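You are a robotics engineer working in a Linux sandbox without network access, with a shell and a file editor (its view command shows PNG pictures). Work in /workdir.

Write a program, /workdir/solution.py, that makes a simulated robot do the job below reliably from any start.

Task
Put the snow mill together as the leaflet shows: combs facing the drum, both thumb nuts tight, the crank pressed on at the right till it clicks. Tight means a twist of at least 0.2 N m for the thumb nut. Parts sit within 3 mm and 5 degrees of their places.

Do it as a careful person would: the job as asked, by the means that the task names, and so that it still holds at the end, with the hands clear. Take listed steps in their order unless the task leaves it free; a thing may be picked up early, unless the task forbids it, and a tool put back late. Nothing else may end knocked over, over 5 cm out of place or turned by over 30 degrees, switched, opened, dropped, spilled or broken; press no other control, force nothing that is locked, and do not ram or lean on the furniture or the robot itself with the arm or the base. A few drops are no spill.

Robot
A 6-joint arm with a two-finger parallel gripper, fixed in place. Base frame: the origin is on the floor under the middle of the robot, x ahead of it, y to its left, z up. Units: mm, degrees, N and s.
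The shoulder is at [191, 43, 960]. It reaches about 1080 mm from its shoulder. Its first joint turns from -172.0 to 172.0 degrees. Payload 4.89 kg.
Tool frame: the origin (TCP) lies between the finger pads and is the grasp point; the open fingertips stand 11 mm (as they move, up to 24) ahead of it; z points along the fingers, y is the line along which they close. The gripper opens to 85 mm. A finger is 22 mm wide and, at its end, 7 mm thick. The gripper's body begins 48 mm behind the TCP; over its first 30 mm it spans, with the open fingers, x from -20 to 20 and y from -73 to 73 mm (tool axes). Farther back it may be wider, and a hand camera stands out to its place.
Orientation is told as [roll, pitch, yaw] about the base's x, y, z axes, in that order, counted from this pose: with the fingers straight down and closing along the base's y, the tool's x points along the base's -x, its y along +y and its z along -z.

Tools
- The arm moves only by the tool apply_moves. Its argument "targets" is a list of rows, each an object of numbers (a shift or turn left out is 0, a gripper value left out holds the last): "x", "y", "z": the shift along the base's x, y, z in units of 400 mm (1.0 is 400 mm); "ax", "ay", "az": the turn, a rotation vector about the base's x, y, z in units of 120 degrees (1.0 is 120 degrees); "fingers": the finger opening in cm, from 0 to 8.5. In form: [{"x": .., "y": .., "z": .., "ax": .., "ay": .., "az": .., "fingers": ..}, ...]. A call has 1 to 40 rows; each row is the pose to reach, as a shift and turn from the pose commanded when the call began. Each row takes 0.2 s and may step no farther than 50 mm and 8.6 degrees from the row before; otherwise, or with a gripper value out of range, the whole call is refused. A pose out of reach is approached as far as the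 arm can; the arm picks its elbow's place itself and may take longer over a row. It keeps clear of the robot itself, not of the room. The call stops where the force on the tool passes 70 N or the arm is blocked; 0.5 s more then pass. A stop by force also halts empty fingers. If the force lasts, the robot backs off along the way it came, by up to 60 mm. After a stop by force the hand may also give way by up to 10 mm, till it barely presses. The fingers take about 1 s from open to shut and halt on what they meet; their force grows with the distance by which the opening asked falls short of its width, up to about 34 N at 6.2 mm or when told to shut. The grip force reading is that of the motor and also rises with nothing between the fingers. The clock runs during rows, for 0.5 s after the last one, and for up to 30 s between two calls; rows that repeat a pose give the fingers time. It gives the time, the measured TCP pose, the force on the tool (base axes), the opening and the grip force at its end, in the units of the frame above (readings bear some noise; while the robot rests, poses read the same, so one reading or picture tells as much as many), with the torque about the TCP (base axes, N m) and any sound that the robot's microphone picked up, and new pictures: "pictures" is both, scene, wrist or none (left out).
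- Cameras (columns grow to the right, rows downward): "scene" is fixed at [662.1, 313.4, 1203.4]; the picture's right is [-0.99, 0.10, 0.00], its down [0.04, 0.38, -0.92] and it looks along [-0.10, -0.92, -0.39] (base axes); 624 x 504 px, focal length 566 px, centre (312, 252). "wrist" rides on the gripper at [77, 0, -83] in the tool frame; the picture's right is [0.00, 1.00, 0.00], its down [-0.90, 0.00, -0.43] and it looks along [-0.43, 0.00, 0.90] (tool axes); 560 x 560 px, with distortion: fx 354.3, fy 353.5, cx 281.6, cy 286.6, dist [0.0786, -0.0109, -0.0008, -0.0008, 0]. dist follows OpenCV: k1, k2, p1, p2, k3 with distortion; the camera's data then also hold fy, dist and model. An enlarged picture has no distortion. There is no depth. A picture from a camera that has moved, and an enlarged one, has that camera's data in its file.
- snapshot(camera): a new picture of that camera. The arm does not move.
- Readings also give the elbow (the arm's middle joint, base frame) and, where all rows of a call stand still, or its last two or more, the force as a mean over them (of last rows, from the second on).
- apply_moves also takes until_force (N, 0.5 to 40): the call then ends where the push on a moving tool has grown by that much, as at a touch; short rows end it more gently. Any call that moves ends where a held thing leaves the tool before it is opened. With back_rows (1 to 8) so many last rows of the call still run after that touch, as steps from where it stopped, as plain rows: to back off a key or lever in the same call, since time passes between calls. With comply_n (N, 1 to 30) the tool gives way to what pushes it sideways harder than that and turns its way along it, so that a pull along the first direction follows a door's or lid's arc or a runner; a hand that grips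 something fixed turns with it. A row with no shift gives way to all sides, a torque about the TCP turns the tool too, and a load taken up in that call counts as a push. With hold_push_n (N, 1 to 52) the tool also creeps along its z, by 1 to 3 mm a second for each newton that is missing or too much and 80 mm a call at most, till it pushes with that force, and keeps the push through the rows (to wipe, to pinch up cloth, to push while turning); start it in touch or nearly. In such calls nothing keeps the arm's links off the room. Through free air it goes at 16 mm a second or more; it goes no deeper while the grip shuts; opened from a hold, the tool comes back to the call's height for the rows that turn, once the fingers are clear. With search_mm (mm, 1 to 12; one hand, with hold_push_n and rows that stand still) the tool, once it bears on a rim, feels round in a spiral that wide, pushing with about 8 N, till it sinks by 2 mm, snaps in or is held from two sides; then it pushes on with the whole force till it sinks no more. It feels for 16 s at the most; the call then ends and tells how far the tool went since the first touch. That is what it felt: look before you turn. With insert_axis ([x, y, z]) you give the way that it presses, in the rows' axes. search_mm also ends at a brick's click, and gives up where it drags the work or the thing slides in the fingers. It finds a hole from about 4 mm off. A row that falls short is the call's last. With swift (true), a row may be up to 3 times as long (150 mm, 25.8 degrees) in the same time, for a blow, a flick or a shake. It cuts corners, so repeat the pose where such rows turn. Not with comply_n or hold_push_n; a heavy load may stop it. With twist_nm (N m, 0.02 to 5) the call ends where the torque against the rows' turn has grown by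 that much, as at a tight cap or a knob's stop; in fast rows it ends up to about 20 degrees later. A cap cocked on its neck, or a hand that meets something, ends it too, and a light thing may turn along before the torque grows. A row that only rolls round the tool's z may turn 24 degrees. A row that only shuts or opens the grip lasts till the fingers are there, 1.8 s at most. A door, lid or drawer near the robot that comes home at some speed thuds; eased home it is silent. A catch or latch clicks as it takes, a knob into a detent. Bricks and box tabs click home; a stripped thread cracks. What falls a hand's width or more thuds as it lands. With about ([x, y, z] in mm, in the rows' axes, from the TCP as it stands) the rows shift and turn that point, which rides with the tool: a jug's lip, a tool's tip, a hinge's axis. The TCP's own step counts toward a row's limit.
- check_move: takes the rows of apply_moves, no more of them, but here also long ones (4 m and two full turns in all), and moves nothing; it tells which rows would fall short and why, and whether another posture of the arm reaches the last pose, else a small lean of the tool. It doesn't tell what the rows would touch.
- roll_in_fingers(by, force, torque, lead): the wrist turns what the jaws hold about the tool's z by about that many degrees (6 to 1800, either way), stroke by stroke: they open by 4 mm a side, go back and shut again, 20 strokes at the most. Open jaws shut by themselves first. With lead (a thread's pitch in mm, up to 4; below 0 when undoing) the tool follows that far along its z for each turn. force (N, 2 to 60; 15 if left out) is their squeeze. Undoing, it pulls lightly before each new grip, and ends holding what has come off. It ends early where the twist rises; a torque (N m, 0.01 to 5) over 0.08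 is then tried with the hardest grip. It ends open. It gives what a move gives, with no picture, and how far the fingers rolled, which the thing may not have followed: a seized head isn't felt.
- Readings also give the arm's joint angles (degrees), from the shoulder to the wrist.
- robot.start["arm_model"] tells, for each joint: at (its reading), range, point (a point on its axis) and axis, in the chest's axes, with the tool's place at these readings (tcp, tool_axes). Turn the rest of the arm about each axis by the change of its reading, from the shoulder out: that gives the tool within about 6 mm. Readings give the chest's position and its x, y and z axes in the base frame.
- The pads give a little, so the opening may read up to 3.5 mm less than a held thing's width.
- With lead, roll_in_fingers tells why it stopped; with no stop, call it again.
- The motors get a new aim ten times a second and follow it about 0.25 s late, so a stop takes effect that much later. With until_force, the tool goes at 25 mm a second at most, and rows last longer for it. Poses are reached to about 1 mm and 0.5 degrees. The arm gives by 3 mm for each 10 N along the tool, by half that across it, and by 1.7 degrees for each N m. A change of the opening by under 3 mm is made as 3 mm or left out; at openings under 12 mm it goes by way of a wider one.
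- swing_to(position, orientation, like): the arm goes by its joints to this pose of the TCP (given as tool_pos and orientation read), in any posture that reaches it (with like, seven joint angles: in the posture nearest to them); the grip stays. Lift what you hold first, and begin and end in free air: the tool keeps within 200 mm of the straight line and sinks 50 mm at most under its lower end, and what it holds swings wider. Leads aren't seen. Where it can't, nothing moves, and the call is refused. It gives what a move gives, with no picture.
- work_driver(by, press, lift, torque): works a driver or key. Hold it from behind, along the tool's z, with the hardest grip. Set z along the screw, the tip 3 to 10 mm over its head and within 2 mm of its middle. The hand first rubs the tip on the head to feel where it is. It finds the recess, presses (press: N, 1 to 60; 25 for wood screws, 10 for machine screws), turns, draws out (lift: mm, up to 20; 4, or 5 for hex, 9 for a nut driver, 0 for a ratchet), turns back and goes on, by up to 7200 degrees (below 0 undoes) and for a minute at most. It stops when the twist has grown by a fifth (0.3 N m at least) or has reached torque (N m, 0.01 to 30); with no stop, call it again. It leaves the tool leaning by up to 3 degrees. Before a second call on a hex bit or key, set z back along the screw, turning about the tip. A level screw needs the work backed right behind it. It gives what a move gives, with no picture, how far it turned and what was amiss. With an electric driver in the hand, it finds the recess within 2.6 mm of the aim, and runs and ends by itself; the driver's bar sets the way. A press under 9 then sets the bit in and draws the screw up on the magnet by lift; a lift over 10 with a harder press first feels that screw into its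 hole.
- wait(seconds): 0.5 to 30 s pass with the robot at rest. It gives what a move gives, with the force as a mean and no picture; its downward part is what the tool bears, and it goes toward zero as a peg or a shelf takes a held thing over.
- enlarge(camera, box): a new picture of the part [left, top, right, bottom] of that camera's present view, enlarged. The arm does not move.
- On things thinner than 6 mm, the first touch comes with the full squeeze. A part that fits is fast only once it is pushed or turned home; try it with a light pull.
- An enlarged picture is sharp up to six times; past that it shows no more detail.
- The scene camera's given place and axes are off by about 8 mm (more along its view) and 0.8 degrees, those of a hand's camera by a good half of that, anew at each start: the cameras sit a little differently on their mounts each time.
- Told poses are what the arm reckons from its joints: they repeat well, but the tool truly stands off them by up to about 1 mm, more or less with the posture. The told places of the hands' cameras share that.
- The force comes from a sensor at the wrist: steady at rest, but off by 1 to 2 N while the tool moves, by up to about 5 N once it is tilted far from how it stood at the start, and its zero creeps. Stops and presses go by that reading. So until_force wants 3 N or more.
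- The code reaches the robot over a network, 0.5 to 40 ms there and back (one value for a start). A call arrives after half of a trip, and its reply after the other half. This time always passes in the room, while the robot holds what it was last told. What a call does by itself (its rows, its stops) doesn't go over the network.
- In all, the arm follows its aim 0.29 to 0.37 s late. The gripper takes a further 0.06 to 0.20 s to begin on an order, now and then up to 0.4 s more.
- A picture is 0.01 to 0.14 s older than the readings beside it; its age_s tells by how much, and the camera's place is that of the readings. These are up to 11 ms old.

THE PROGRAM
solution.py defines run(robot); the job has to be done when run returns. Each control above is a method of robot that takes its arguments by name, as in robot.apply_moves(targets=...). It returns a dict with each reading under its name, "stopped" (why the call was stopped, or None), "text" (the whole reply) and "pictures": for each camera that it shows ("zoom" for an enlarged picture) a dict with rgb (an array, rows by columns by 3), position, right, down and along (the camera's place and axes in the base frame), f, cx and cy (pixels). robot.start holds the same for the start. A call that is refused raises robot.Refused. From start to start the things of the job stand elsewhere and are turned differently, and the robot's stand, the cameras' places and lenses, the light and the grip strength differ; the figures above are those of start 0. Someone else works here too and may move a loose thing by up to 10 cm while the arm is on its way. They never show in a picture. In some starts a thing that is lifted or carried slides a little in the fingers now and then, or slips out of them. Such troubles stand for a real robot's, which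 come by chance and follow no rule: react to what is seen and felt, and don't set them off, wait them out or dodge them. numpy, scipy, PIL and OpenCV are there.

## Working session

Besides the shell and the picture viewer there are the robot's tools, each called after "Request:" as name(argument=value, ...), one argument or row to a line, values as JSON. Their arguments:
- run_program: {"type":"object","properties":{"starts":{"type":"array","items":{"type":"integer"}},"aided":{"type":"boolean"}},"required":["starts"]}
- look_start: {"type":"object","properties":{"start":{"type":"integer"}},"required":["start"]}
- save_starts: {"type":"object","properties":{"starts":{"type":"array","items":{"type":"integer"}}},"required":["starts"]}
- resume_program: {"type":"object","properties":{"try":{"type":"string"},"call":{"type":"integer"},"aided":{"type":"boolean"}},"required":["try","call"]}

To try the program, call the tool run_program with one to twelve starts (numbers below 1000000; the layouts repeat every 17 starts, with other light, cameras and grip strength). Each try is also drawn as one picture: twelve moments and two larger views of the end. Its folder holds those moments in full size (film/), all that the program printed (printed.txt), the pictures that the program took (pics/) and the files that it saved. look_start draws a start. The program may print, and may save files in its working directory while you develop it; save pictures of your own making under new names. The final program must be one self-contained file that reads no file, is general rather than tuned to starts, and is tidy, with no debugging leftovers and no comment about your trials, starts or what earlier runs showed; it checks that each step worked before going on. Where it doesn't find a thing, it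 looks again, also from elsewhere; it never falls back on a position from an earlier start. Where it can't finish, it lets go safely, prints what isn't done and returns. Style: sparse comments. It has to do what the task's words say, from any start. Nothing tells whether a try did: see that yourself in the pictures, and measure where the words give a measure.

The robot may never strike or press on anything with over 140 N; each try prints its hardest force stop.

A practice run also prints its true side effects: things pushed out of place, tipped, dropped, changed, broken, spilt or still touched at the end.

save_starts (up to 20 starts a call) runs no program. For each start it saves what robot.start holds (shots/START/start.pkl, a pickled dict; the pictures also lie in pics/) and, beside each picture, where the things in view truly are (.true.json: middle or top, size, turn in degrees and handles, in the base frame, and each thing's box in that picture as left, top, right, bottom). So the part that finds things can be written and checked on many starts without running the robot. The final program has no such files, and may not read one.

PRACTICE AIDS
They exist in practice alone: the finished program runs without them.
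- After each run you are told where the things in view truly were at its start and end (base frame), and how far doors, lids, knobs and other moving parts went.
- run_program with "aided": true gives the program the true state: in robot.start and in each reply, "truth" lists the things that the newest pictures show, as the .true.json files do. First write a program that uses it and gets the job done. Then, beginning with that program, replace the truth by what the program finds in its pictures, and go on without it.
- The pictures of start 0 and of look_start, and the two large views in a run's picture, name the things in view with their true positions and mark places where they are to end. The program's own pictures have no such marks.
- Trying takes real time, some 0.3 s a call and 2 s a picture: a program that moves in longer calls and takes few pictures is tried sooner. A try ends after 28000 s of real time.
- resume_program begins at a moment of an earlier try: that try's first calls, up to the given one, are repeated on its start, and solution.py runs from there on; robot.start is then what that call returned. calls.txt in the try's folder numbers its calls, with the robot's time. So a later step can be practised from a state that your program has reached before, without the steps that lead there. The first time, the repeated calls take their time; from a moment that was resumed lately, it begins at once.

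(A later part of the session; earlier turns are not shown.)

```bash
cd /workdir && cat src/c_vision.py
```

```text
# ---------------------------------------------------------------- vision

class View:
    """An undistorted picture, with the camera's pose and, for the hand camera, the tool's."""

    def __init__(self, picture, camera, tool=None, width=None):
        self.rgb = np.ascontiguousarray(picture["rgb"])
        self.f, self.centre = picture["f"], np.array([picture["cx"], picture["cy"]]) - 0.5
        self.camera, self.tool, self.width = camera, tool, width
        self.size = np.array(self.rgb.shape[1::-1])
        self.image = cv2.GaussianBlur(self.rgb.astype(np.float32), (0, 0), 0.8)
        steps = np.linalg.norm(np.diff(self.image, axis=1), axis=2)
        self.grain = max(0.6, float(np.median(steps[steps > 0.05])))

    def project(self, local):
        return local[..., :2] / np.maximum(local[..., 2:], 1.0) * self.f + self.centre

    def pixel(self, points):
        return self.project(carry(inv(self.camera), points))

    def inside(self, pixels, border=4):
        return np.all((pixels >= border) & (pixels < self.size - border - 1), axis=-1)

    def shows(self, model, T):
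        return self.inside(self.pixel(carry(T, model.frame[::16]))).any()

    def hand(self):
        return [] if self.tool is None else [(gripper(self.width), self.tool)]

    def mask(self, things):
        """The pixels that these (model, pose) pairs cover."""
        mask = np.zeros(self.rgb.shape[:2], np.uint8)
        for model, T in things:
            for solid in model.solids:
                local = carry(inv(self.camera) @ T, solid.corners)
                if local[:, 2].min() > 8:
                    cv2.fillConvexPoly(mask, cv2.convexHull(np.int32(self.project(local).round())), 1)
        return mask

    @functools.lru_cache(maxsize=6)
    def field(self, shrink, blur):
        small = cv2.resize(self.image, None, fx=1 / shrink, fy=1 / shrink, interpolation=cv2.INTER_AREA)
        if shrink > 1:
            small = cv2.GaussianBlur(small, (0, 0), 0.7)
        return cv2.resize(direction_field(small, 2.5 * self.grain, blur), tuple(self.size))

    def nearest_edges(self, pixels, normals, radius):
        """For each pixel, the offset along its normal to the likeliest edge, and that edge's weight."""
        stride = 0.5 if radius < 8 else 1.0
        offsets = np.arange(-radius - 2, radius + 2.01, stride)
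        along = normals[:, ::-1] * [-1, 1]
        at = (pixels[:, None, None] + offsets[:, None, None] * normals[:, None, None]
              + np.arange(-2, 3)[:, None] * along[:, None, None]).reshape(len(pixels), -1, 2)
        strip = cv2.remap(self.image, at.astype(np.float32), None, cv2.INTER_LINEAR, borderMode=cv2.BORDER_REPLICATE)
        strip = strip.reshape(len(pixels), len(offsets), 5, 3).mean(2)
        slope = np.linalg.norm(strip[:, 2:] - strip[:, :-2], axis=2) / (2 * stride)
        left, mid, right, offsets = slope[:, :-2], slope[:, 1:-1], slope[:, 2:], offsets[2:-2]
        strength = mid / (mid + 5 * self.grain) * ((mid > left) & (mid >= right) & (mid > 1.6 * self.grain))
        best = np.arange(len(pixels)), np.argmax(strength * np.exp(-1.4 * (offsets / radius) ** 2), axis=1)
        bend = np.minimum(left[best] - 2 * mid[best] + right[best], -1e-6)
        return offsets[best[1]] + np.clip(0.5 * (left - right)[best] / bend, -1, 1) * stride, strength[best]


def direction_field(image, floor, blur):
    """Edge directions as doubled-angle vectors, near 1 long on any clear edge."""
    gx, gy = (cv2.Sobel(image, cv2.CV_32F, k, 1 - k, scale=0.125) for k in (1, 0))
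    xx, yy, xy = (cv2.transform(a * b, np.ones((1, 3))) for a, b in ((gx, gx), (gy, gy), (gx, gy)))
    return cv2.GaussianBlur(np.dstack([xx - yy, 2 * xy]) / (xx + yy + floor ** 2)[..., None], (0, 0), blur)


class Outline:
    """The edges of a model that a view should show, given the things that may hide them."""

    def __init__(self, view, model, T, others=(), hand=True, border=4):
        eye = view.camera[:3, 3]
        index = model.showing(carry(inv(T), eye))
        world = carry(T, model.points[index])
        keep = view.inside(view.pixel(world), border)
        keep &= np.abs(np.sum(unit(eye - world) * (model.tangents[index] @ T[:3, :3].T), 1)) < 0.97
        sight = unit(carry(T, model.middle) - eye)
        for other, O in list(others) + (view.hand() if hand else []):
            if np.linalg.norm(cross(carry(O, other.middle) - eye, sight)) < other.radius + model.radius:
                keep[keep] = ~other.hides(carry(inv(O), world[keep]), carry(inv(O), eye), slack=0.2)
        index = index[keep]
        self.view, self.points = view, model.points[index]
        self.tangents, self.weights = model.tangents[index], model.weights[index]
        self.scale = view.f / np.linalg.norm(carry(T, model.middle) - eye)

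    def project(self, local, pick=slice(None)):
        """Pixels and edge normals for one model-to-camera transform, or for a stack of them."""
        turn, shift = np.swapaxes(local[..., :3, :3], -1, -2), local[..., None, :3, 3]
        pixels = self.view.project(self.points[pick] @ turn + shift)
        ahead = self.view.project((self.points[pick] + 0.1 * self.tangents[pick]) @ turn + shift)
        return pixels, unit(ahead - pixels)[..., ::-1] * [-1, 1]

    def match(self, poses, blur):
        """Weighted sum of the edge evidence for each of a stack of poses."""
        pick = slice(None, None, 1 + len(self.points) // 160)
        pixels, n = self.project(inv(self.view.camera) @ poses, pick)
        col, row = np.moveaxis(np.clip(pixels.round().astype(int), 0, self.view.size - 1), -1, 0)
        shrink = max(1, round(self.scale / 2.2))
        field = self.view.field(shrink, max(0.7, round(blur * self.scale / shrink * 2) / 2))[row, col]
        evidence = field[..., 0] * (n[..., 0] ** 2 - n[..., 1] ** 2) + field[..., 1] * 2 * n[..., 0] * n[..., 1]
        return evidence * self.view.inside(pixels) @ self.weights[pick] * pick.step


def grid(*axes):
    """Twists on a grid; each axis is (index, reach, step)."""
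    twists = np.zeros((1, 6))
    for index, reach, step in axes:
        values = np.arange(-round(reach / step), round(reach / step) + 1) * step
        twists = (twists[:, None] + values[:, None] * np.eye(6)[index]).reshape(-1, 6)
    stack = np.tile(np.eye(4), (len(twists), 1, 1))
    stack[:, :3, :3] = Rotation.from_rotvec(twists[:, 3:], degrees=True).as_matrix()
    stack[:, :3, 3] = twists[:, :3]
    return stack


def best_match(views, model, T, poses, others=(), blur=0.5):
    """The pose near T that the pictures bear out best, and its score."""
    outlines = [o for o in (Outline(v, model, T, others) for v in views if v.shows(model, T)) if len(o.points)]
    if not outlines:
        return T, 0.0
    seen = max(sum(o.weights.sum() for o in outlines), 0.12 * model.weights.sum())
    scores = sum(o.match(poses, blur) for o in outlines) / seen
    return poses[np.argmax(scores)], float(scores.max())


def adjust(outlines, place, sigma, reaches):
    """Robust least squares on edge distances. place(x) gives each outline's model-to-camera transform."""
    sigma = np.maximum(np.array(sigma, float), 1e-4)
    x, support = np.zeros(len(sigma)), 0.0
    live = [k for k, o in enumerate(outlines) if len(o.points)]
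    for reach in reaches if live else ():
        now, nudged = place(x), [place(x + 0.01 * e) for e in np.eye(len(x))]
        rows = []
        for k in live:
            o = outlines[k]
            pixels, normals = o.project(now[k])
            radius = int(reach * o.scale + 2)
            miss, strength = o.view.nearest_edges(pixels, normals, radius)
            moved = o.project(np.array([n[k] for n in nudged]))[0]
            slopes = np.sum((moved - pixels) * normals, 2).T / 0.01
            noise = np.full(len(miss), 0.5 + 0.08 * o.scale)
            rows.append(np.c_[miss, strength, o.weights, noise, np.full(len(miss), radius), slopes])
        rows = np.vstack(rows)
        (miss, strength, length, noise, radius), J = rows[:, :5].T, rows[:, 5:]
        step = np.zeros(len(x))
        for k in range(7):
            error = miss - J @ step
            w = strength * length / 6 / noise ** 2 / (1 + (error / np.maximum(noise, radius / (1.5 + k))) ** 2) ** 2
            step = np.linalg.solve(J.T @ (J * w[:, None]) + np.diag(sigma ** -2), J.T @ (w * miss) - x / sigma ** 2)
        x = x + step
        support = np.sum(length * ((np.abs(miss - J @ step) < 1.5 * noise) & (strength > 0))) / length.sum()
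    return x, float(support)


def refine(views, model, T, sigma, others=(), reaches=(1.5, 0.8, 0.4, 0.2), axes=None):
    """Fits a model's pose. sigma gives its freedom along and about the axes (default: level, at its middle)."""
    if axes is None:
        axes = pose(*carry(T, model.middle))
    rest, views = inv(axes) @ T, [v for v in views if v.shows(model, T)]
    outlines = [Outline(v, model, T, others) for v in views]
    eyes = [inv(v.camera) @ axes for v in views]
    x, support = adjust(outlines, lambda x: [e @ twist(x) @ rest for e in eyes], sigma, reaches)
    return axes @ twist(x) @ rest, support


class TableMap:
    """Pictures laid onto level planes over a patch of the table, for finding shapes at any place and turn."""

    STEP, BINS, MARGIN = 2.0, 12, 60

    def __init__(self, views, origin, xs, ys, others=()):
        self.views, self.origin, self.corner = views, origin, np.array([xs[0], ys[0]])
        self.fine = np.stack(np.meshgrid(np.arange(*xs, self.STEP / 2), np.arange(*ys, self.STEP / 2)), -1)
        self.clear = [1 - cv2.dilate(v.mask(list(others) + v.hand()), np.ones((7, 7))) for v in views]
        self.levels = {}

    def laid(self, height):
        """Each picture on the plane at this height, with a mask of where it shows that plane."""
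        for view, clear in zip(self.views, self.clear):
            A = inv(view.camera) @ self.origin @ pose(*self.corner, height)
            K = np.array([[view.f, 0, view.centre[0]], [0, view.f, view.centre[1]], [0, 0, 1]])
            H = K @ np.c_[A[:3, :2] * self.STEP / 2, A[:3, 3]]
            size, flags = self.fine.shape[1::-1], cv2.WARP_INVERSE_MAP | cv2.INTER_LINEAR
            seen = cv2.erode(cv2.warpPerspective(clear, H, size, flags=flags), np.ones((5, 5)))
            yield view, cv2.warpPerspective(view.image, H, size, flags=flags), seen.astype(np.float32)

    def level(self, height):
        if height not in self.levels:
            total, count = 0.0, 0.35
            for view, image, seen in self.laid(height):
                total = total + direction_field(image, 3.5 * view.grain, 0.8)[::2, ::2] * seen[::2, ::2, None]
                count = count + seen[::2, ::2]
            field = np.pad(total / count[..., None], ((self.MARGIN,) * 2,) * 2 + ((0, 0),))
            angles = np.arange(self.BINS) * 2 * np.pi / self.BINS
            self.levels[height] = [np.int8(field @ np.float32([np.cos(a), np.sin(a)]) * 100) for a in angles]
        return self.levels[height]

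    def find(self, model, lying, period, count):
        """The likeliest poses of a model that lies as given and looks the same after each period of turn."""
        index = model.showing(carry(inv(lying), [0.3, 0.2, 3000]))
        points, along = carry(lying, model.points[index]), model.tangents[index] @ lying[:3, :3].T
        share = np.cumsum(model.weights[index] * (np.hypot(*along[:, :2].T) > 0.6))
        pick = np.searchsorted(share, (np.arange(90) + 0.5) / 90 * share[-1])
        points, along = points[pick], along[pick]
        centre = carry(lying, model.middle) * [1, 1, 0]
        planes = [self.level(int(round(z / 4)) * 4) for z in points[:, 2]]
        rows, cols = np.array(planes[0][0].shape) - 2 * self.MARGIN
        yaws = np.linspace(0, period, int(np.ceil(period / np.clip(170 / model.radius, 2.5, 8))), endpoint=False)
        peaks = []
        for sector in np.array_split(yaws, max(1, period // 90)):
            best, turn = np.full((rows, cols), -30000, np.int16), np.zeros((rows, cols), np.float32)
            for yaw in sector:
                cells = np.int32(np.round(carry(pose(yaw=yaw), points - centre)[:, :2] / self.STEP)) + self.MARGIN
                bins = np.round((np.degrees(np.arctan2(along[:, 1], along[:, 0])) + yaw + 90) / 180 * self.BINS)
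                score = np.zeros((rows, cols), np.int16)
                for plane, (c, r), b in zip(planes, cells, np.int32(bins) % self.BINS):
                    score += plane[b][r:r + rows, c:c + cols]
                turn[score > best] = yaw
                best = np.maximum(best, score)
            r, c = np.nonzero((best == ndimage.maximum_filter(best, 7)) & (best > 700))
            peaks += zip(best[r, c], self.corner[0] + self.STEP * c, self.corner[1] + self.STEP * r, turn[r, c])
        return [self.origin @ pose(x, y, 0, yaw) @ pose(*-centre) @ lying
                for _, x, y, yaw in sorted(peaks, reverse=True)[:count]]


def teal(rgb):
    hue, saturation, value = np.moveaxis(cv2.cvtColor(cv2.GaussianBlur(rgb, (0, 0), 1), cv2.COLOR_RGB2HSV), -1, 0)
    return (hue > 76) & (hue < 100) & (saturation > 75) & (value > 14)


def colours(views, model, T, others=()):
    """A placed model's pixels, and how bright each is beside what lies around the model."""
    pixels, shades = [np.zeros((0, 3))], [np.zeros(0)]
    for view in views:
        own, hidden = view.mask([(model, T)]), view.mask(view.hand())
        ring = cv2.dilate(own, np.ones((31, 31))) > (own | hidden)
        for other, O in others:
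            if np.linalg.norm(carry(O, other.middle) - view.camera[:3, 3]) < np.linalg.norm((T - view.camera)[:3, 3]):
                hidden |= view.mask([(other, O)])
        if ring.any():
            pixels.append(view.image[own > hidden])
            shades.append(pixels[-1].sum(1) / (np.percentile(view.image[ring].sum(1), 70) + 1))
    return np.vstack(pixels), np.concatenate(shades)


def brassy(pixels, _):
    _, green, blue = pixels[pixels.min(1) < 235].T
    return np.sum((green - blue) / (green + blue + 20) > 0.19) / (len(green) + 1)


def dark(pixels, shades):
    return np.sum(shades < 0.62) / (len(shades) + 1) - brassy(pixels, shades)


def around(model, T, poses):
    """T moved by each of these level motions about the model's middle."""
    middle = pose(*carry(T, model.middle))
    return middle @ poses @ inv(middle) @ T


def sighting(view, model, T):
    """Where a model stands by this one picture, however the camera may be off."""
    axes = shifted(view.camera, carry(T, model.middle) - view.camera[:3, 3])
    for search, blur in ((grid((0, 16, 2), (1, 16, 2), (2, 16, 4)), 1.5),
                         (grid((0, 2, 1), (1, 2, 1), (2, 4, 2), (5, 2, 1)), 0.6)):
        T = best_match([view], model, T, axes @ search @ inv(axes) @ T, blur=blur)[0]
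    return refine([view], model, T, [2, 2, 3, 0.8, 0.8, 0.8], reaches=(2, 1.5, 1, 0.6, 0.3), axes=axes)


def calibration(views, pads, mill, mount):
    """The mill's pose and the hand camera's mount that suit pictures of the mill and of the finger pads."""
    def remount(mount):
        for view in views + pads:
            view.camera = view.tool @ mount

    def misfit(x):
        goal = carry(mill @ twist(x[6:]), marks)
        misses = [(carry(tool @ mount @ twist(x[:6]) @ T, marks) - goal) * support ** 2 for tool, T, support in seen]
        return np.r_[np.ravel(misses), x / [4, 4, 4, 0.8, 0.8, 0.8, 8, 8, 10, 0.12, 0.12, 1.5]]

    def place(x):
        eye, moved = inv(mount @ twist(x[:6])), mill @ twist(x[6:12])
        return ([eye @ inv(view.tool) @ shifted(moved, play) for view, play in zip(views, x[13:].reshape(-1, 3))]
                + [eye @ np.diag([1, 1 + x[12] / 100, 1, 1])] * len(pads))

    def pad_outlines():
        return [Outline(view, gripper(view.width), view.tool, hand=False) for view in pads]

    marks = MILL.corners[::25]
    seen = [(view.tool, inv(view.camera) @ T, support) for view in views for T, support in [sighting(view, MILL, mill)]]
    x = optimize.least_squares(misfit, np.zeros(12), loss="soft_l1").x
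    mount, mill = mount @ twist(x[:6]), mill @ twist(x[6:])
    remount(mount)
    # Turning about the vertical leaves the camera's height open: the pads settle it.
    lifts = grid((2, 16, 0.5))
    lift = lifts[np.argmax(sum(o.match(o.view.tool @ lifts, 0.4) for o in pad_outlines()))]
    mount, mill = inv(lift) @ mount, lift @ mill
    for reaches in ((1.5, 1, 0.7), (0.7, 0.4, 0.2)):
        remount(mount)
        sigma = [2, 2, 2, 0.5, 0.5, 0.5, 2, 2, 2, 0.1, 0.1, 0.5, 0.5] + [0.2] * 3 * len(views)
        x, support = adjust([Outline(view, MILL, mill) for view in views] + pad_outlines(), place, sigma, reaches)
        mount, mill = mount @ twist(x[:6]), mill @ twist(x[6:12])
    return mill, mount, support
```

```bash
cd /workdir && cat src/d_arm.py src/d_kinds.py
```

```text
# ---------------------------------------------------------------- the arm

DOWN = pose(pitch=180)
MOUNT = pose(77, 0, -83, pitch=-25.5) @ pose(yaw=90)
MAST_SWING = -106.3  # past this angle of the first joint the forearm meets the robot's own mast

# spare: how far the arm is from full stretch, from full fold and from the mast
Posture = collections.namedtuple("Posture", "swing roll spare spine")


class Failed(Exception):
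    """A step did not work out."""


def tilt(tool):
    return np.degrees(np.arccos(np.clip(-tool[2, 2], -1, 1)))


class Kinematics:
    """Closed-form reach of the arm with its elbow up and its wrist down."""

    def __init__(self, start):
        model = start["arm_model"]
        live = [k for k, (low, high) in enumerate(model["range"]) if high > low]
        points, axes = (np.array(model[key])[live] for key in ("point", "axis"))
        self.foot = points[0] + start["chest position"]
        self.offsets = (points - points[0]) @ axes[1]
        flat = points - self.offsets[:, None] * axes[1]
        self.upper, self.fore = np.linalg.norm(np.diff(flat[1:4], axis=0), axis=1)
        self.wrist = (points[4] - points[5]) @ axes[4]
        self.hand = (model["tcp"] - points[4]) @ axes[5]

    def solve(self, T):
        x, z = T[:3, 0], T[:3, 2]
        knuckle = T[:3, 3] - self.hand * z
        w = knuckle - self.foot
        swing = np.arctan2(w[1], w[0]) - np.arcsin(min(1.0, self.offsets[4] / np.hypot(w[0], w[1])))
        across = np.array([-np.sin(swing), np.cos(swing), 0])
        inward = unit(cross(across, z))
        wrist = knuckle + self.wrist * inward
        span = wrist - self.foot - self.offsets[4] * across
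        length = np.linalg.norm(span)
        along = min(self.upper, (length ** 2 + self.upper ** 2 - self.fore ** 2) / (2 * length))
        elbow = (along * span + np.sqrt(self.upper ** 2 - along ** 2) * cross(span, across)) / length
        spine = [self.foot + elbow, self.foot + span, self.foot + span - 25 * across, wrist,
                 wrist + 25 * inward, knuckle, knuckle - 25 * z, knuckle + 100 * z]
        mast = np.radians(MAST_SWING - 0.018 * max(0.0, length - 380))
        spare = np.array([self.upper + self.fore - length, length - 175, (swing - mast) * np.hypot(w[0], w[1])])
        roll = np.degrees(np.arctan2(cross(inward, x) @ z, inward @ x))
        return Posture(np.degrees(swing), roll, spare, spine)

    def links(self, T):
        """Points along the middle of the forearm and the wrist."""
        spine = np.array(self.solve(T).spine)
        return np.linspace(spine[:-1], spine[1:], 9).reshape(-1, 3)

    def reaches(self, T, spare=2.0):
        posture = self.solve(T)
        return abs(posture.roll) < 170 and posture.spare.min() > spare

    def nearest(self, T):
        """The pose, shifted sideways as far as the arm needs to reach it."""
        for _ in range(8):
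            far, near, mast = np.maximum(2.5 - self.solve(T).spare, 0)
            if max(far, near, mast) < 1:
                break
            out = unit((T[:3, 3] - self.foot) * [1, 1, 0])
            T = shifted(T, (near - far) * out + mast * cross([0, 0, 1], out))
        return T

    def split(self, T):
        """A pose as position, lean and heading, which blend without passing the wrist's stop."""
        axis = cross(T[:3, 2], [0, 0, 1])
        lean = unit(axis) * np.degrees(np.arctan2(np.linalg.norm(axis), -T[2, 2]))
        posture = self.solve(T)
        counted = posture.swing - posture.roll
        return np.r_[T[:3, 3], lean, counted + wrap(heading(twist(np.r_[0, 0, 0, -lean]) @ T @ DOWN) - counted)]

    def line(self, A, B, step=40.0, turn=7.0):
        """Poses after A on the way to B."""
        a, b = self.split(A), self.split(B)
        count = max(1, int(np.ceil(max(np.linalg.norm((b - a)[:3]) / step, np.linalg.norm((b - a)[3:]) / turn))))
        return [twist(v[:6]) @ pose(yaw=v[6]) @ DOWN for v in np.linspace(a, b, count + 1)[1:]]

    def path(self, poses, step, turn=7.0):
        """The poses after the first, with more between them."""
        return [T for A, B in zip(poses, poses[1:]) for T in self.line(A, B, step, turn)]

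    def effort(self, T):
        """How awkward a pose is."""
        posture = self.solve(T)
        return tilt(T) / 6 + (posture.roll / 150) ** 2 + max(0.0, 15 - posture.spare.min()) / 10


class Arm:
    """The robot's controls in terms of poses."""

    def __init__(self, robot):
        self.robot, self.kin, self.mount, self.sounds = robot, Kinematics(robot.start), MOUNT, ""
        self.note(robot.start)

    def note(self, reply):
        roll, pitch, yaw = reply["orientation"]
        self.tool = pose(*reply["tool_pos"], yaw, pitch, roll) @ DOWN
        self.reply, self.width, self.force = reply, reply["width"], np.array(reply["force"])
        self.sounds += str(reply.get("heard") or "")
        return reply

    def rows(self, poses):
        rows, last = [], np.zeros(3)
        for T in poses:
            turn = untwist(T @ inv(self.tool))[3:]
            last = min(turn, turn - 360 * unit(turn), key=lambda v: np.linalg.norm(v - last))
            step = np.r_[(T[:3, 3] - self.tool[:3, 3]) / 400, last / 120]
            rows.append(dict(zip(("x", "y", "z", "ax", "ay", "az"), map(float, step))))
        return rows

    def can_pass(self, poses):
        """Asks the robot whether it can go through these poses, in turn."""
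        try:
            rows = self.rows(self.kin.path([self.tool, *poses], 400, 80))
            return not self.robot.check_move(targets=rows).get("would fall short")
        except self.robot.Refused:
            return False

    def follow(self, poses, step=40.0, turn=7.0, **options):
        """Moves through the poses. Tells whether it went all the way."""
        path = self.kin.path([self.tool, *poses], step, turn)
        while path:
            count = 24 if any(gap(self.tool, T)[1] > 160 for T in path[:40]) else 40
            now, path = path[:count], path[count:]
            if self.note(self.robot.apply_moves(targets=self.rows(now), **options))["stopped"]:
                return False
            if gap(self.tool, now[-1])[0] > 8:
                return False
            if path:
                path[:1] = self.kin.line(self.tool, path[0], 45, 7.5)
        return True

    def go(self, *poses, step=40.0):
        if not self.follow(poses, step):
            raise Failed("the arm stopped short: " + str(self.reply["stopped"] or "out of reach"))

    def feel(self, T, force=6.0, step=1.5):
        """Moves till something pushes back. Tells whether it arrived."""
        return self.follow([T], step, until_force=force)

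    def settle(self, T, within=0.25):
        """Works off the play of the joints."""
        for _ in range(4):
            distance, angle = gap(self.tool, T)
            if distance < within and angle < within:
                return
            self.go(T)

    def grip(self, width):
        self.note(self.robot.apply_moves(targets=[{"fingers": float(np.clip(width, 0, OPEN)) / 10}] * 2))

    def rest(self, seconds=0.5):
        self.force = np.array(self.note(self.robot.wait(seconds=seconds))["mean force"])

    def picture(self, points=None):
        """An enlarged picture of these points, or of all that the hand camera sees."""
        optics = self.robot.start["pictures"]["wrist"]
        size = np.array(optics["rgb"].shape[1::-1])
        corner, side = np.zeros(2), size.min()
        if points is not None:
            local = carry(inv(self.tool @ self.mount), points)
            pixels = local[:, :2] / np.maximum(local[:, 2:], 20) * optics["f"] + [optics["cx"], optics["cy"]]
            low, high = np.clip(pixels.min(0), 0, size), np.clip(pixels.max(0), 0, size)
            side = np.clip((high - low).max() * 1.08 + 12, size.min() / 6, size.min())
            corner = np.clip((low + high - side) / 2, 0, size - side)
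        box = [int(v) for v in (*corner, *(corner + side))]
        picture = self.robot.enlarge(camera="wrist", box=box)["pictures"]["zoom"]
        return View(picture, self.tool @ self.mount, self.tool, self.width)


# ---------------------------------------------------------------- parts and grasps

# hold: the part's pose in the tool frame
Grasp = collections.namedtuple("Grasp", "hold width cost")


def turns(step, axis="yaw"):
    return [pose(**{axis: angle}) for angle in range(0, 360, step)]


def pinch(at, width, depths, yaw=0.0, leans=(0, 12, 24, 36), cost=0.0, flipped=0.0):
    """Grasps from above that close along y turned by yaw, the fingertips so deep past the given point."""
    return [Grasp(inv(pose(*at, yaw + flip) @ pose(pitch=lean) @ DOWN @ pose(z=depth - fingertip(width))), width,
                  cost + extra + 1.5 * rank)
            for rank, depth in enumerate(depths) for flip, extra in ((0, 0), (180, flipped))
            for lean in sorted({*leans, *(-a for a in leans)})]


def resting(model, *attitudes):
    """The poses of a model that lies on the table at each (pitch, roll)."""
    poses = [pose(pitch=pitch, roll=roll) for pitch, roll in attitudes]
    return [raised(T, -carry(T, model.corners)[:, 2].min()) for T in poses]


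def block_grasps(middle):
    """Slanting grasps that turn a bearing or a keeper over."""
    return [g for width, yaw in ((19.2, 90), (32, 0)) for g in pinch((0, 0, middle), width, [3, 0], yaw, (45, 135), 9)]


class Kind:
    """A sort of part. Twins are the turns that leave it the same, mimics those that nearly do.
    Fallen are the other ways it can lie, the first being the one to turn it over by.
    Its mark is the piece that tells it from look-alikes, by its colour or by its outline beside the body."""

    def __init__(self, name, model, count, grasps=(), twins=(np.eye(4),), mimics=(), period=360,
                 lying=np.eye(4), fallen=(), mark=None, body=None, colour=None, sure=0.4):
        self.name, self.model, self.count, self.grasps = name, model, count, grasps
        self.twins, self.mimics, self.period = twins, mimics, period
        self.lying, self.fallen = lying, fallen
        self.mark, self.body, self.colour, self.sure = mark or model, body, colour, sure


class Part:
    def __init__(self, kind, T):
        self.kind, self.pose, self.seated = kind, T, False


HOPPERS = Kind("hopper", HOPPER, 1, pinch((0, 0, 40), 78, [8], 90) + pinch((0, 0, 40), 78, [8], cost=1),
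               turns(180), period=180, sure=0.5)
LIDS = Kind("lid", LID, 1, [g for yaw in range(0, 90, 15) for g in pinch((0, 0, 22), 21.6, [6], yaw)],
            turns(90), period=90, mark=Model(LID.solids[2:]), colour=dark, sure=0.62)
DRAWERS = Kind("drawer", DRAWER, 1,
               pinch((0, -57.5, 33), 12, [12, 6], -90, flipped=7) + pinch((0, -63, 36), 12, [6], -90, cost=3, flipped=7)
               + [g for yaw in (90, 180, 270)
                  for g in pinch(carry(pose(yaw=yaw), (0, -42.6, 45)), 2.8, [9], yaw, (0, 15, 30), 12)],
               mimics=turns(90)[1:], mark=Model(DRAWER.solids[1:]), body=Model(DRAWER.solids[:1]), sure=0.55)
SCREENS = Kind("screen", SCREEN, 1, pinch((0, -58.5, 13), 11.2, [8, 5], -90, flipped=7), mimics=turns(90)[1:],
               mark=Model(SCREEN.solids[2:]), colour=dark, sure=0.55)
RESTS = Kind("drum rest", REST, 1, twins=turns(180), period=180, sure=0.42)
DRUMS = Kind("drum", DRUM, 1, pinch((0, 0, 0), 71, [-5.7], 90, [0]), turns(12, "roll"), turns(180)[1:],
             lying=pose(z=17), mark=Model([rod(5, 59, 77, axis=0)]), colour=brassy, sure=0.3)
CRANKS = Kind("crank", CRANK, 1,
              pinch((12, 30.6, 0), 82.8, [4.5], 180, [0], flipped=20)
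              + pinch((3.5, 0, 0), 22, [5], 180, (0, 10), 12) + pinch((19.6, 32, 0), 5, [5], 90, (0, 12), 12),
              lying=pose(0, 0, 10.6, 0, -2.35, -1.1), mark=Model(CRANK.solids[2:3]), colour=dark, sure=0.44)
COMBS = Kind("comb", COMB, 2,
             pinch((0, 0, 55), 4, [4, 1], 0, (0, 10, 20))
             + pinch((0, 10.5, 14), 46, [0], 90, [45], 9) + pinch((0, 0, 18), 79, [4], 90, (45, 55), 9),
             mimics=turns(180)[1:], fallen=resting(COMB, (0, 90), (0, -110.6), (0, -90)), sure=0.4)
NUTS = Kind("thumb nut", NUT, 2,
            pinch((0, 0, 15), 27.2, [4], 0, (0, 4, 8, 16, 30)) + pinch((0, 0, 12.4), 27.2, [4, -1], 0, (45, 135), 9),
            turns(15), period=8, fallen=[pose(z=12.6, roll=90), pose(z=19, roll=180)], colour=brassy, sure=0.58)
BEARINGS = Kind("bearing", BEARING, 2,
                pinch((0, 0, 9), 19.2, [4, 1], 90) + pinch((0, 0, 9), 32, [4, 1], cost=5) + block_grasps(8),
                turns(180), period=180, fallen=resting(BEARING, (90, 0), (0, 90), (0, 180)), colour=brassy, sure=0.42)
KEEPERS = Kind("keeper", KEEPER, 2,
               pinch((0, 0, 15), 19.2, [2, 0], 90) + pinch((0, 0, 15), 32, [4], cost=5) + block_grasps(9.7),
               turns(180), period=180, fallen=resting(KEEPER, (90, 0), (0, 90), (0, 180)), colour=dark, sure=0.38)
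KINDS = HOPPERS, LIDS, DRAWERS, SCREENS, RESTS, DRUMS, CRANKS, COMBS, NUTS, BEARINGS, KEEPERS
```

```bash
cd /workdir && cat src/e_bench.py
```

```text
# ---------------------------------------------------------------- the bench

class Bench:
    """What stands where, and how to move and look around without touching it."""

    def __init__(self, robot):
        self.robot, self.arm = robot, Arm(robot)
        self.kin = self.arm.kin
        self.mill = self.leaflet = self.held = self.hold = self.last_seen = None
        self.parts = []

    def things(self, without=()):
        fixed = [(MILL, self.mill), (LEAFLET, self.leaflet)]
        loose = [(p.kind.model, p.pose) for p in self.parts if p is not self.held and p not in without]
        return [(model, T) for model, T in fixed + loose if T is not None]

    def table(self):
        return TABLE if self.mill is None else self.mill[2, 3]

    def load(self):
        return [(self.held.kind.model, self.hold)] if self.held else []

    def room(self, tool, width, things, load=(), limit=12.0):
        """The least room around the hand, its load and the arm's links."""
        balls, least = self.kin.links(tool), limit
        for model, T in [(gripper(width), tool)] + [(model, tool @ hold) for model, hold in load]:
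            for other, O in things:
                least = clearance(model, T, other, O, least)
        for other, O in things:
            least = other.nearness(carry(inv(O), balls), least + 50) - 50
        return min(least, balls[:, 2].min() - self.table() - 50)

    def height(self, tool, width, load=()):
        """How far the hand and its load are over the table."""
        return min(carry(tool @ hold, model.corners)[:, 2].min()
                   for model, hold in [(gripper(width), np.eye(4)), *load]) - self.table()

    def routes(self, goal):
        """Ways to the goal, straight, over the top or round about, those that keep well clear of everything first."""
        def room(T):
            return min(self.room(T, self.arm.width, things, load), self.height(T, self.arm.width, load))

        def detours():
            yield ()
            for rise in (0, 40, 80, 130, 190, 260):
                yield [shifted(T, [0, 0, max(start[2, 3], goal[2, 3]) + rise - T[2, 3]]) for T in (start, goal)]
            for shifts in np.random.default_rng(0).uniform((-140, -140, 0), (140, 140, 160), (150, 2, 3)):
                if max((spare for spare, _ in tight), default=0) < 2.5:
                    yield [self.kin.nearest(shifted(T, shift)) for T, shift in zip((start, goal), shifts)]

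        start, things, load, tight = self.arm.tool, self.things(), self.load(), []
        ends = [(T, room(T)) for T in (start, goal)]
        for between in detours():
            stops, spare = [start, *between, goal], 12.0
            legs = [[self.kin.nearest(T) for T in self.kin.line(A, B, 13, 5)]
                    for A, B in zip(stops, stops[1:]) if sum(gap(A, B)) > 0.5]
            for T in itertools.chain(*legs):
                free = room(T) if self.kin.reaches(T, 0) else 0
                if not any(free > own - 1 and np.hypot(*(T - E)[:2, 3]) < 10 and gap(T, E)[1] < 3 for E, own in ends):
                    spare = min(spare, free)
                if spare < 1.5:
                    break
            path = [T for leg in legs for T in leg[:-1][2::3] + leg[-1:]] or [goal]
            if spare > 11.9:
                yield path
            elif spare >= 1.5:
                tight.append((spare, path))
        yield from (path for _, path in sorted(tight, key=lambda t: -t[0]))

    def travel(self, goal):
        for path in self.routes(goal):
            if self.arm.can_pass(path):
                return self.arm.go(*path, step=44)
        raise Failed("no clear way for the hand")

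    def outlooks(self, point, distance, slant=0.0):
        """Tool poses from which the hand camera sees this point, the best first."""
        now, options = self.kin.split(self.arm.tool), []
        for lean, yaw, share in itertools.product((25.5, 13, 0, -15), range(0, 360, 15), (1.0, 0.8)):
            turned = pose(yaw=yaw, pitch=lean) @ DOWN
            T = shifted(turned, point - carry(turned @ self.arm.mount, [0, 0, distance * share]))
            if self.kin.reaches(T, 6) and np.hypot(*(T[:3, 3] - self.kin.foot)[:2]) > 430:
                cost = abs(25.5 - lean - slant) * 6 + abs(self.kin.split(T)[6] - now[6]) * 0.3 + (1 - share) * 400
                options.append((cost, T))
        things = self.things()
        for _, T in sorted(options, key=lambda o: o[0]):
            if self.room(T, self.arm.width, things, self.load(), 25) >= 25:
                yield T

    def look_at(self, point, reach, distance, slant=0.0):
        """A picture of the table within reach of a point, or None if the arm cannot get one."""
        for T in itertools.islice(self.outlooks(point, distance, slant), 4):
            try:
                self.travel(T)
            except Failed:
                continue
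            return self.picture(point + reach * np.array([[1, 0, 0], [-1, 0, 0], [0, 1, 0], [0, -1, 0]])
                                @ pose(yaw=heading(T))[:3, :3].T)
        return None

    def picture(self, points=None):
        self.arm.rest()
        return self.arm.picture(points)

    def close_up(self, model, T, margin=10.0):
        return self.picture(carry(T, list(itertools.product(*zip(model.low - margin, model.high + margin)))))

    def in_sight(self, model, T, others, tool):
        """The length of a model's edges that the hand camera would see from this pose."""
        camera = tool @ self.arm.mount
        index = model.showing(carry(inv(T), camera[:3, 3]))
        points = carry(T, model.points[index])
        local = carry(inv(camera), points)
        seen = np.abs(local[:, :2]).max(1) < 0.7 * local[:, 2]
        for other, O in [*others, (gripper(self.arm.width), tool)]:
            seen[seen] = ~other.hides(carry(inv(O), points[seen]), carry(inv(O), camera[:3, 3]), 0.2)
        return model.weights[index][seen].sum()

    def inspect(self, model, T, others, move=False):
        """A close picture of a placed model, from elsewhere if too little of it shows from here."""
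        if move or self.in_sight(model, T, others, self.arm.tool) < 70:
            tools = [U for slant in (0, 35)
                     for U in itertools.islice(self.outlooks(carry(T, model.middle), 210, slant), 24)
                     if gap(U, self.arm.tool)[1] > 25]
            if tools:
                self.travel(max(tools, key=lambda U: self.in_sight(model, T, others, U)))
        return self.close_up(model, T)

    def scene(self):
        picture = self.robot.snapshot(camera="scene")["pictures"]["scene"]
        camera = pose(*picture["position"])
        camera[:3, :3] = np.c_[picture["right"], picture["down"], picture["along"]]
        return View(picture, camera)

    def spot_mill(self, view):
        """The mill's rough pose from the teal patches of a picture, or None."""
        patches = cv2.morphologyEx(np.uint8(teal(view.rgb)), cv2.MORPH_OPEN, np.ones((5, 5)))
        _, _, stats, centres = cv2.connectedComponentsWithStats(patches)
        spots, found = [], [(0.45, None)]
        for area, centre in zip(stats[1:, 4], centres[1:]):
            ray = view.camera[:3, :3] @ np.r_[(centre - view.centre) / view.f, 1]
            depth = (TABLE + 65 - view.camera[2, 3]) / min(ray[2], -1e-3)
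            spot = view.camera[:3, 3] + depth * ray
            if np.hypot(*spot[:2]) < 1150:
                spots.append((area * depth ** 2, *spot[:2]))
        for _, x, y in sorted(spots, reverse=True)[:2]:
            plan = TableMap([view], pose(x, y, TABLE), (-150, 150), (-150, 150))
            for T, flip in itertools.product(plan.find(MILL, np.eye(4), 180, 4), (0, 180)):
                T = T @ pose(yaw=flip)
                T = best_match([view], MILL, T, T @ grid((0, 6, 2), (1, 6, 2), (2, 8, 4), (5, 3, 1.5)), blur=1.5)[0]
                T, support = refine([view], MILL, T, [5, 5, 5, 0.1, 0.1, 3], reaches=(3, 2, 1))
                facing = T[:2, 1] @ T[:2, 3] > 0
                found.append((support + 0.08 * facing, T))
        return max(found, key=lambda f: f[0])[1]

    def spot_leaflet(self, views):
        T, mill = self.mill @ pose(0, 185), [(MILL, self.mill)]
        outlines = [Outline(view, LEAFLET, T, hand=False, border=-5000) for view in views]
        for search, blur in ((grid((0, 200, 10), (1, 100, 6), (5, 12, 2)), 4), (grid((0, 10, 2), (1, 6, 1), (5, 2, 0.5)), 1)):
            T = (T @ search)[np.argmax(sum(o.match(T @ search, blur) for o in outlines))]
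        self.leaflet = refine(views, LEAFLET, T, [4, 4, 1, 0.3, 0.1, 1], mill, (4, 2))[0]

    def find_mill(self):
        """Spots the mill with the room's camera or by looking round, and then from above."""
        while self.kin.solve(self.arm.tool).swing < MAST_SWING + 3:
            axis = pose(*self.kin.foot)
            self.arm.go(axis @ pose(yaw=4) @ inv(axis) @ self.arm.tool)
        points = (carry(pose(yaw=swing), [780, 0, TABLE]) for swing in (-45, -20, -70, 10, 45, 75))
        for view in itertools.chain([self.scene()], (self.look_at(point, 380, 520) for point in points)):
            self.mill = self.spot_mill(view) if view else None
            if self.mill is not None:
                break
        else:
            raise Failed("the mill is not in sight")
        self.spot_leaflet([view])
        for slant in (0, 15, 25):
            near = self.look_at(carry(self.mill, [0, 0, 60]), 230, 330, slant)
            mill = self.spot_mill(near) if near else None
            if mill is not None:
                self.mill = mill
                return self.spot_leaflet([view, near])

    def calibrate(self):
        arm, views, pads = self.arm, [], []
        facing = self.kin.solve(shifted(DOWN, self.mill[:3, 3]))
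        outline = carry(self.mill, list(itertools.product((-55, 55), (-75, 75), (70, 135))))
        for roll, height in ((150, 175), (100, 250), (45, 175), (-45, 175), (-80, 250), (-135, 175)):
            T = shifted(pose(yaw=facing.roll - roll) @ DOWN, carry(self.mill, [0, 0, height]))
            self.travel(self.kin.nearest(T))
            views.append(self.picture(outline))
        self.travel(self.kin.nearest(shifted(arm.tool, self.mill[:3, :3] @ [0, -130, 20])))
        for width in (24, 50, OPEN):
            arm.grip(width)
            tips = itertools.product((-14, 14), (-width / 2 - 12, width / 2 + 12), (-22, 26))
            pads.append(self.picture(carry(arm.tool, list(tips))))
        mill, mount, support = calibration(views, pads, self.mill, arm.mount)
        print("CAL", untwist(mill), untwist(inv(MOUNT) @ mount), support)
        if support < 0.6:
            raise Failed("the pictures of the mill do not agree")
        self.mill, arm.mount = mill, mount

    def weigh(self, kind, T, views, others, reach=2.0):
        """The pose near T of a part that lies on the table, and how well the pictures bear it out."""
        search = grid((0, reach, 1), (1, reach, 1), (5, 2 + reach, 2))
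        T, score = best_match(views, kind.model, T, around(kind.model, T, search), others, 0.8)
        if score < kind.sure / 2:
            return T, score / 2
        T = refine(views, kind.model, T, [1.5, 1.5, 0.3, 0.05, 0.05, 3], others, (1.5, 0.8, 0.4, 0.2))[0]
        score = best_match(views, kind.model, T, T[None], others, 0.5)[1]
        if kind.colour:
            score *= np.interp(kind.colour(*colours(views, kind.mark, T, others)), (0.05, 0.3), (0.5, 1))
        elif kind.body:
            shown = best_match(views, kind.mark, T, T[None], [*others, (kind.body, T)], 0.8)[1]
            score *= np.interp(shown, (0.1, 0.3), (0.5, 1))
        return T, score

    def review(self, views):
        """Forgets the loose parts that these pictures no longer show in their places."""
        for part in [p for p in self.parts if not p.seated]:
            model, others = part.kind.model, self.things([part])
            if sum(Outline(view, model, part.pose, others).weights.sum() for view in views) > 0.3 * model.weights.sum():
                T, score = self.weigh(part.kind, part.pose, views, others)
                print("  review", part.kind.name, round(score, 2), untwist(inv(part.pose) @ T))
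                part.pose = T
                if score < 0.85 * part.kind.sure:
                    self.parts.remove(part)

    def search(self, views, xs, ys):
        """Adds the parts still missing that these pictures show on a patch of the table."""
        plan = None
        for kind in KINDS:
            missing = kind.count - sum(p.kind is kind for p in self.parts)
            if not missing:
                continue
            known = self.things()
            if plan is None or kind in (COMBS, NUTS):
                plan = TableMap(views, self.mill, xs, ys, known)
            guesses = plan.find(kind.model, kind.lying, kind.period, 10 + 8 * missing)
            if kind is DRUMS:
                guesses += [p.pose @ pose(z=33) @ flip for p in self.parts if p.kind is RESTS for flip in turns(180)]
            for lying in kind.fallen if self.last_seen is not None else ():
                guesses += plan.find(kind.model, lying, 360, 10)
            found = [self.weigh(kind, T, views, known) for T in guesses]
            found.sort(key=lambda f: -f[1])
            found += [self.weigh(kind, T @ mimic, views, known, 4) for T, _ in found[:3] for mimic in kind.mimics
                      if T[2, 2] > 0.9]
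            found.sort(key=lambda f: -f[1])
            print("  search", kind.name, np.array([f[1] for f in found[:5]]), np.array([f[0][2, 2] for f in found[:5]]), end=" ")
            for T, score in found:
                if score > kind.sure and missing and all(clearance(kind.model, T, *o, 0) > -2.5 for o in self.things()):
                    self.parts.append(Part(kind, T))
                    missing -= 1
                    print("%.2f" % score, carry(inv(self.mill) @ T, kind.model.middle)[:2].round(), end=" ")
            print()

    def missing(self):
        return [kind for kind in KINDS if sum(p.kind is kind for p in self.parts) < kind.count]

    def survey(self):
        """Looks over the table, from above and then from other sides, till all parts are found."""
        views = []
        for slant, shift in ((0, 0), (25, 50), (35, -50)):
            for x, y in ((0, -170), (-260, -170), (-260, 60), (0, 70), (240, 60), (240, -170)):
                views.append(self.look_at(carry(self.mill, [x + shift, y, 10]), 190, 340, slant))
            views = [view for view in views if view]
            self.spot_leaflet(views)
            self.review(views)
            self.search(views, (-450, 420), (-330, 230))
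            if not self.missing():
                return

    def find_again(self, point):
        """Looks for missing parts around a point, and then all over the table."""
        views, (x, y, _) = [], carry(inv(self.mill), point)
        for slant, dx, dy in ((0, 0, 0), (25, 0, -40), (0, 70, 30), (0, -70, 30)):
            view = self.look_at(carry(self.mill, [x + dx, y + dy, 10]), 170, 300, slant)
            views += [view] if view else []
            if len(views) > 1:
                self.review(views)
                self.search(views, (x - 190, x + 190), (y - 190, y + 190))
                if not self.missing():
                    return
        self.survey()
```

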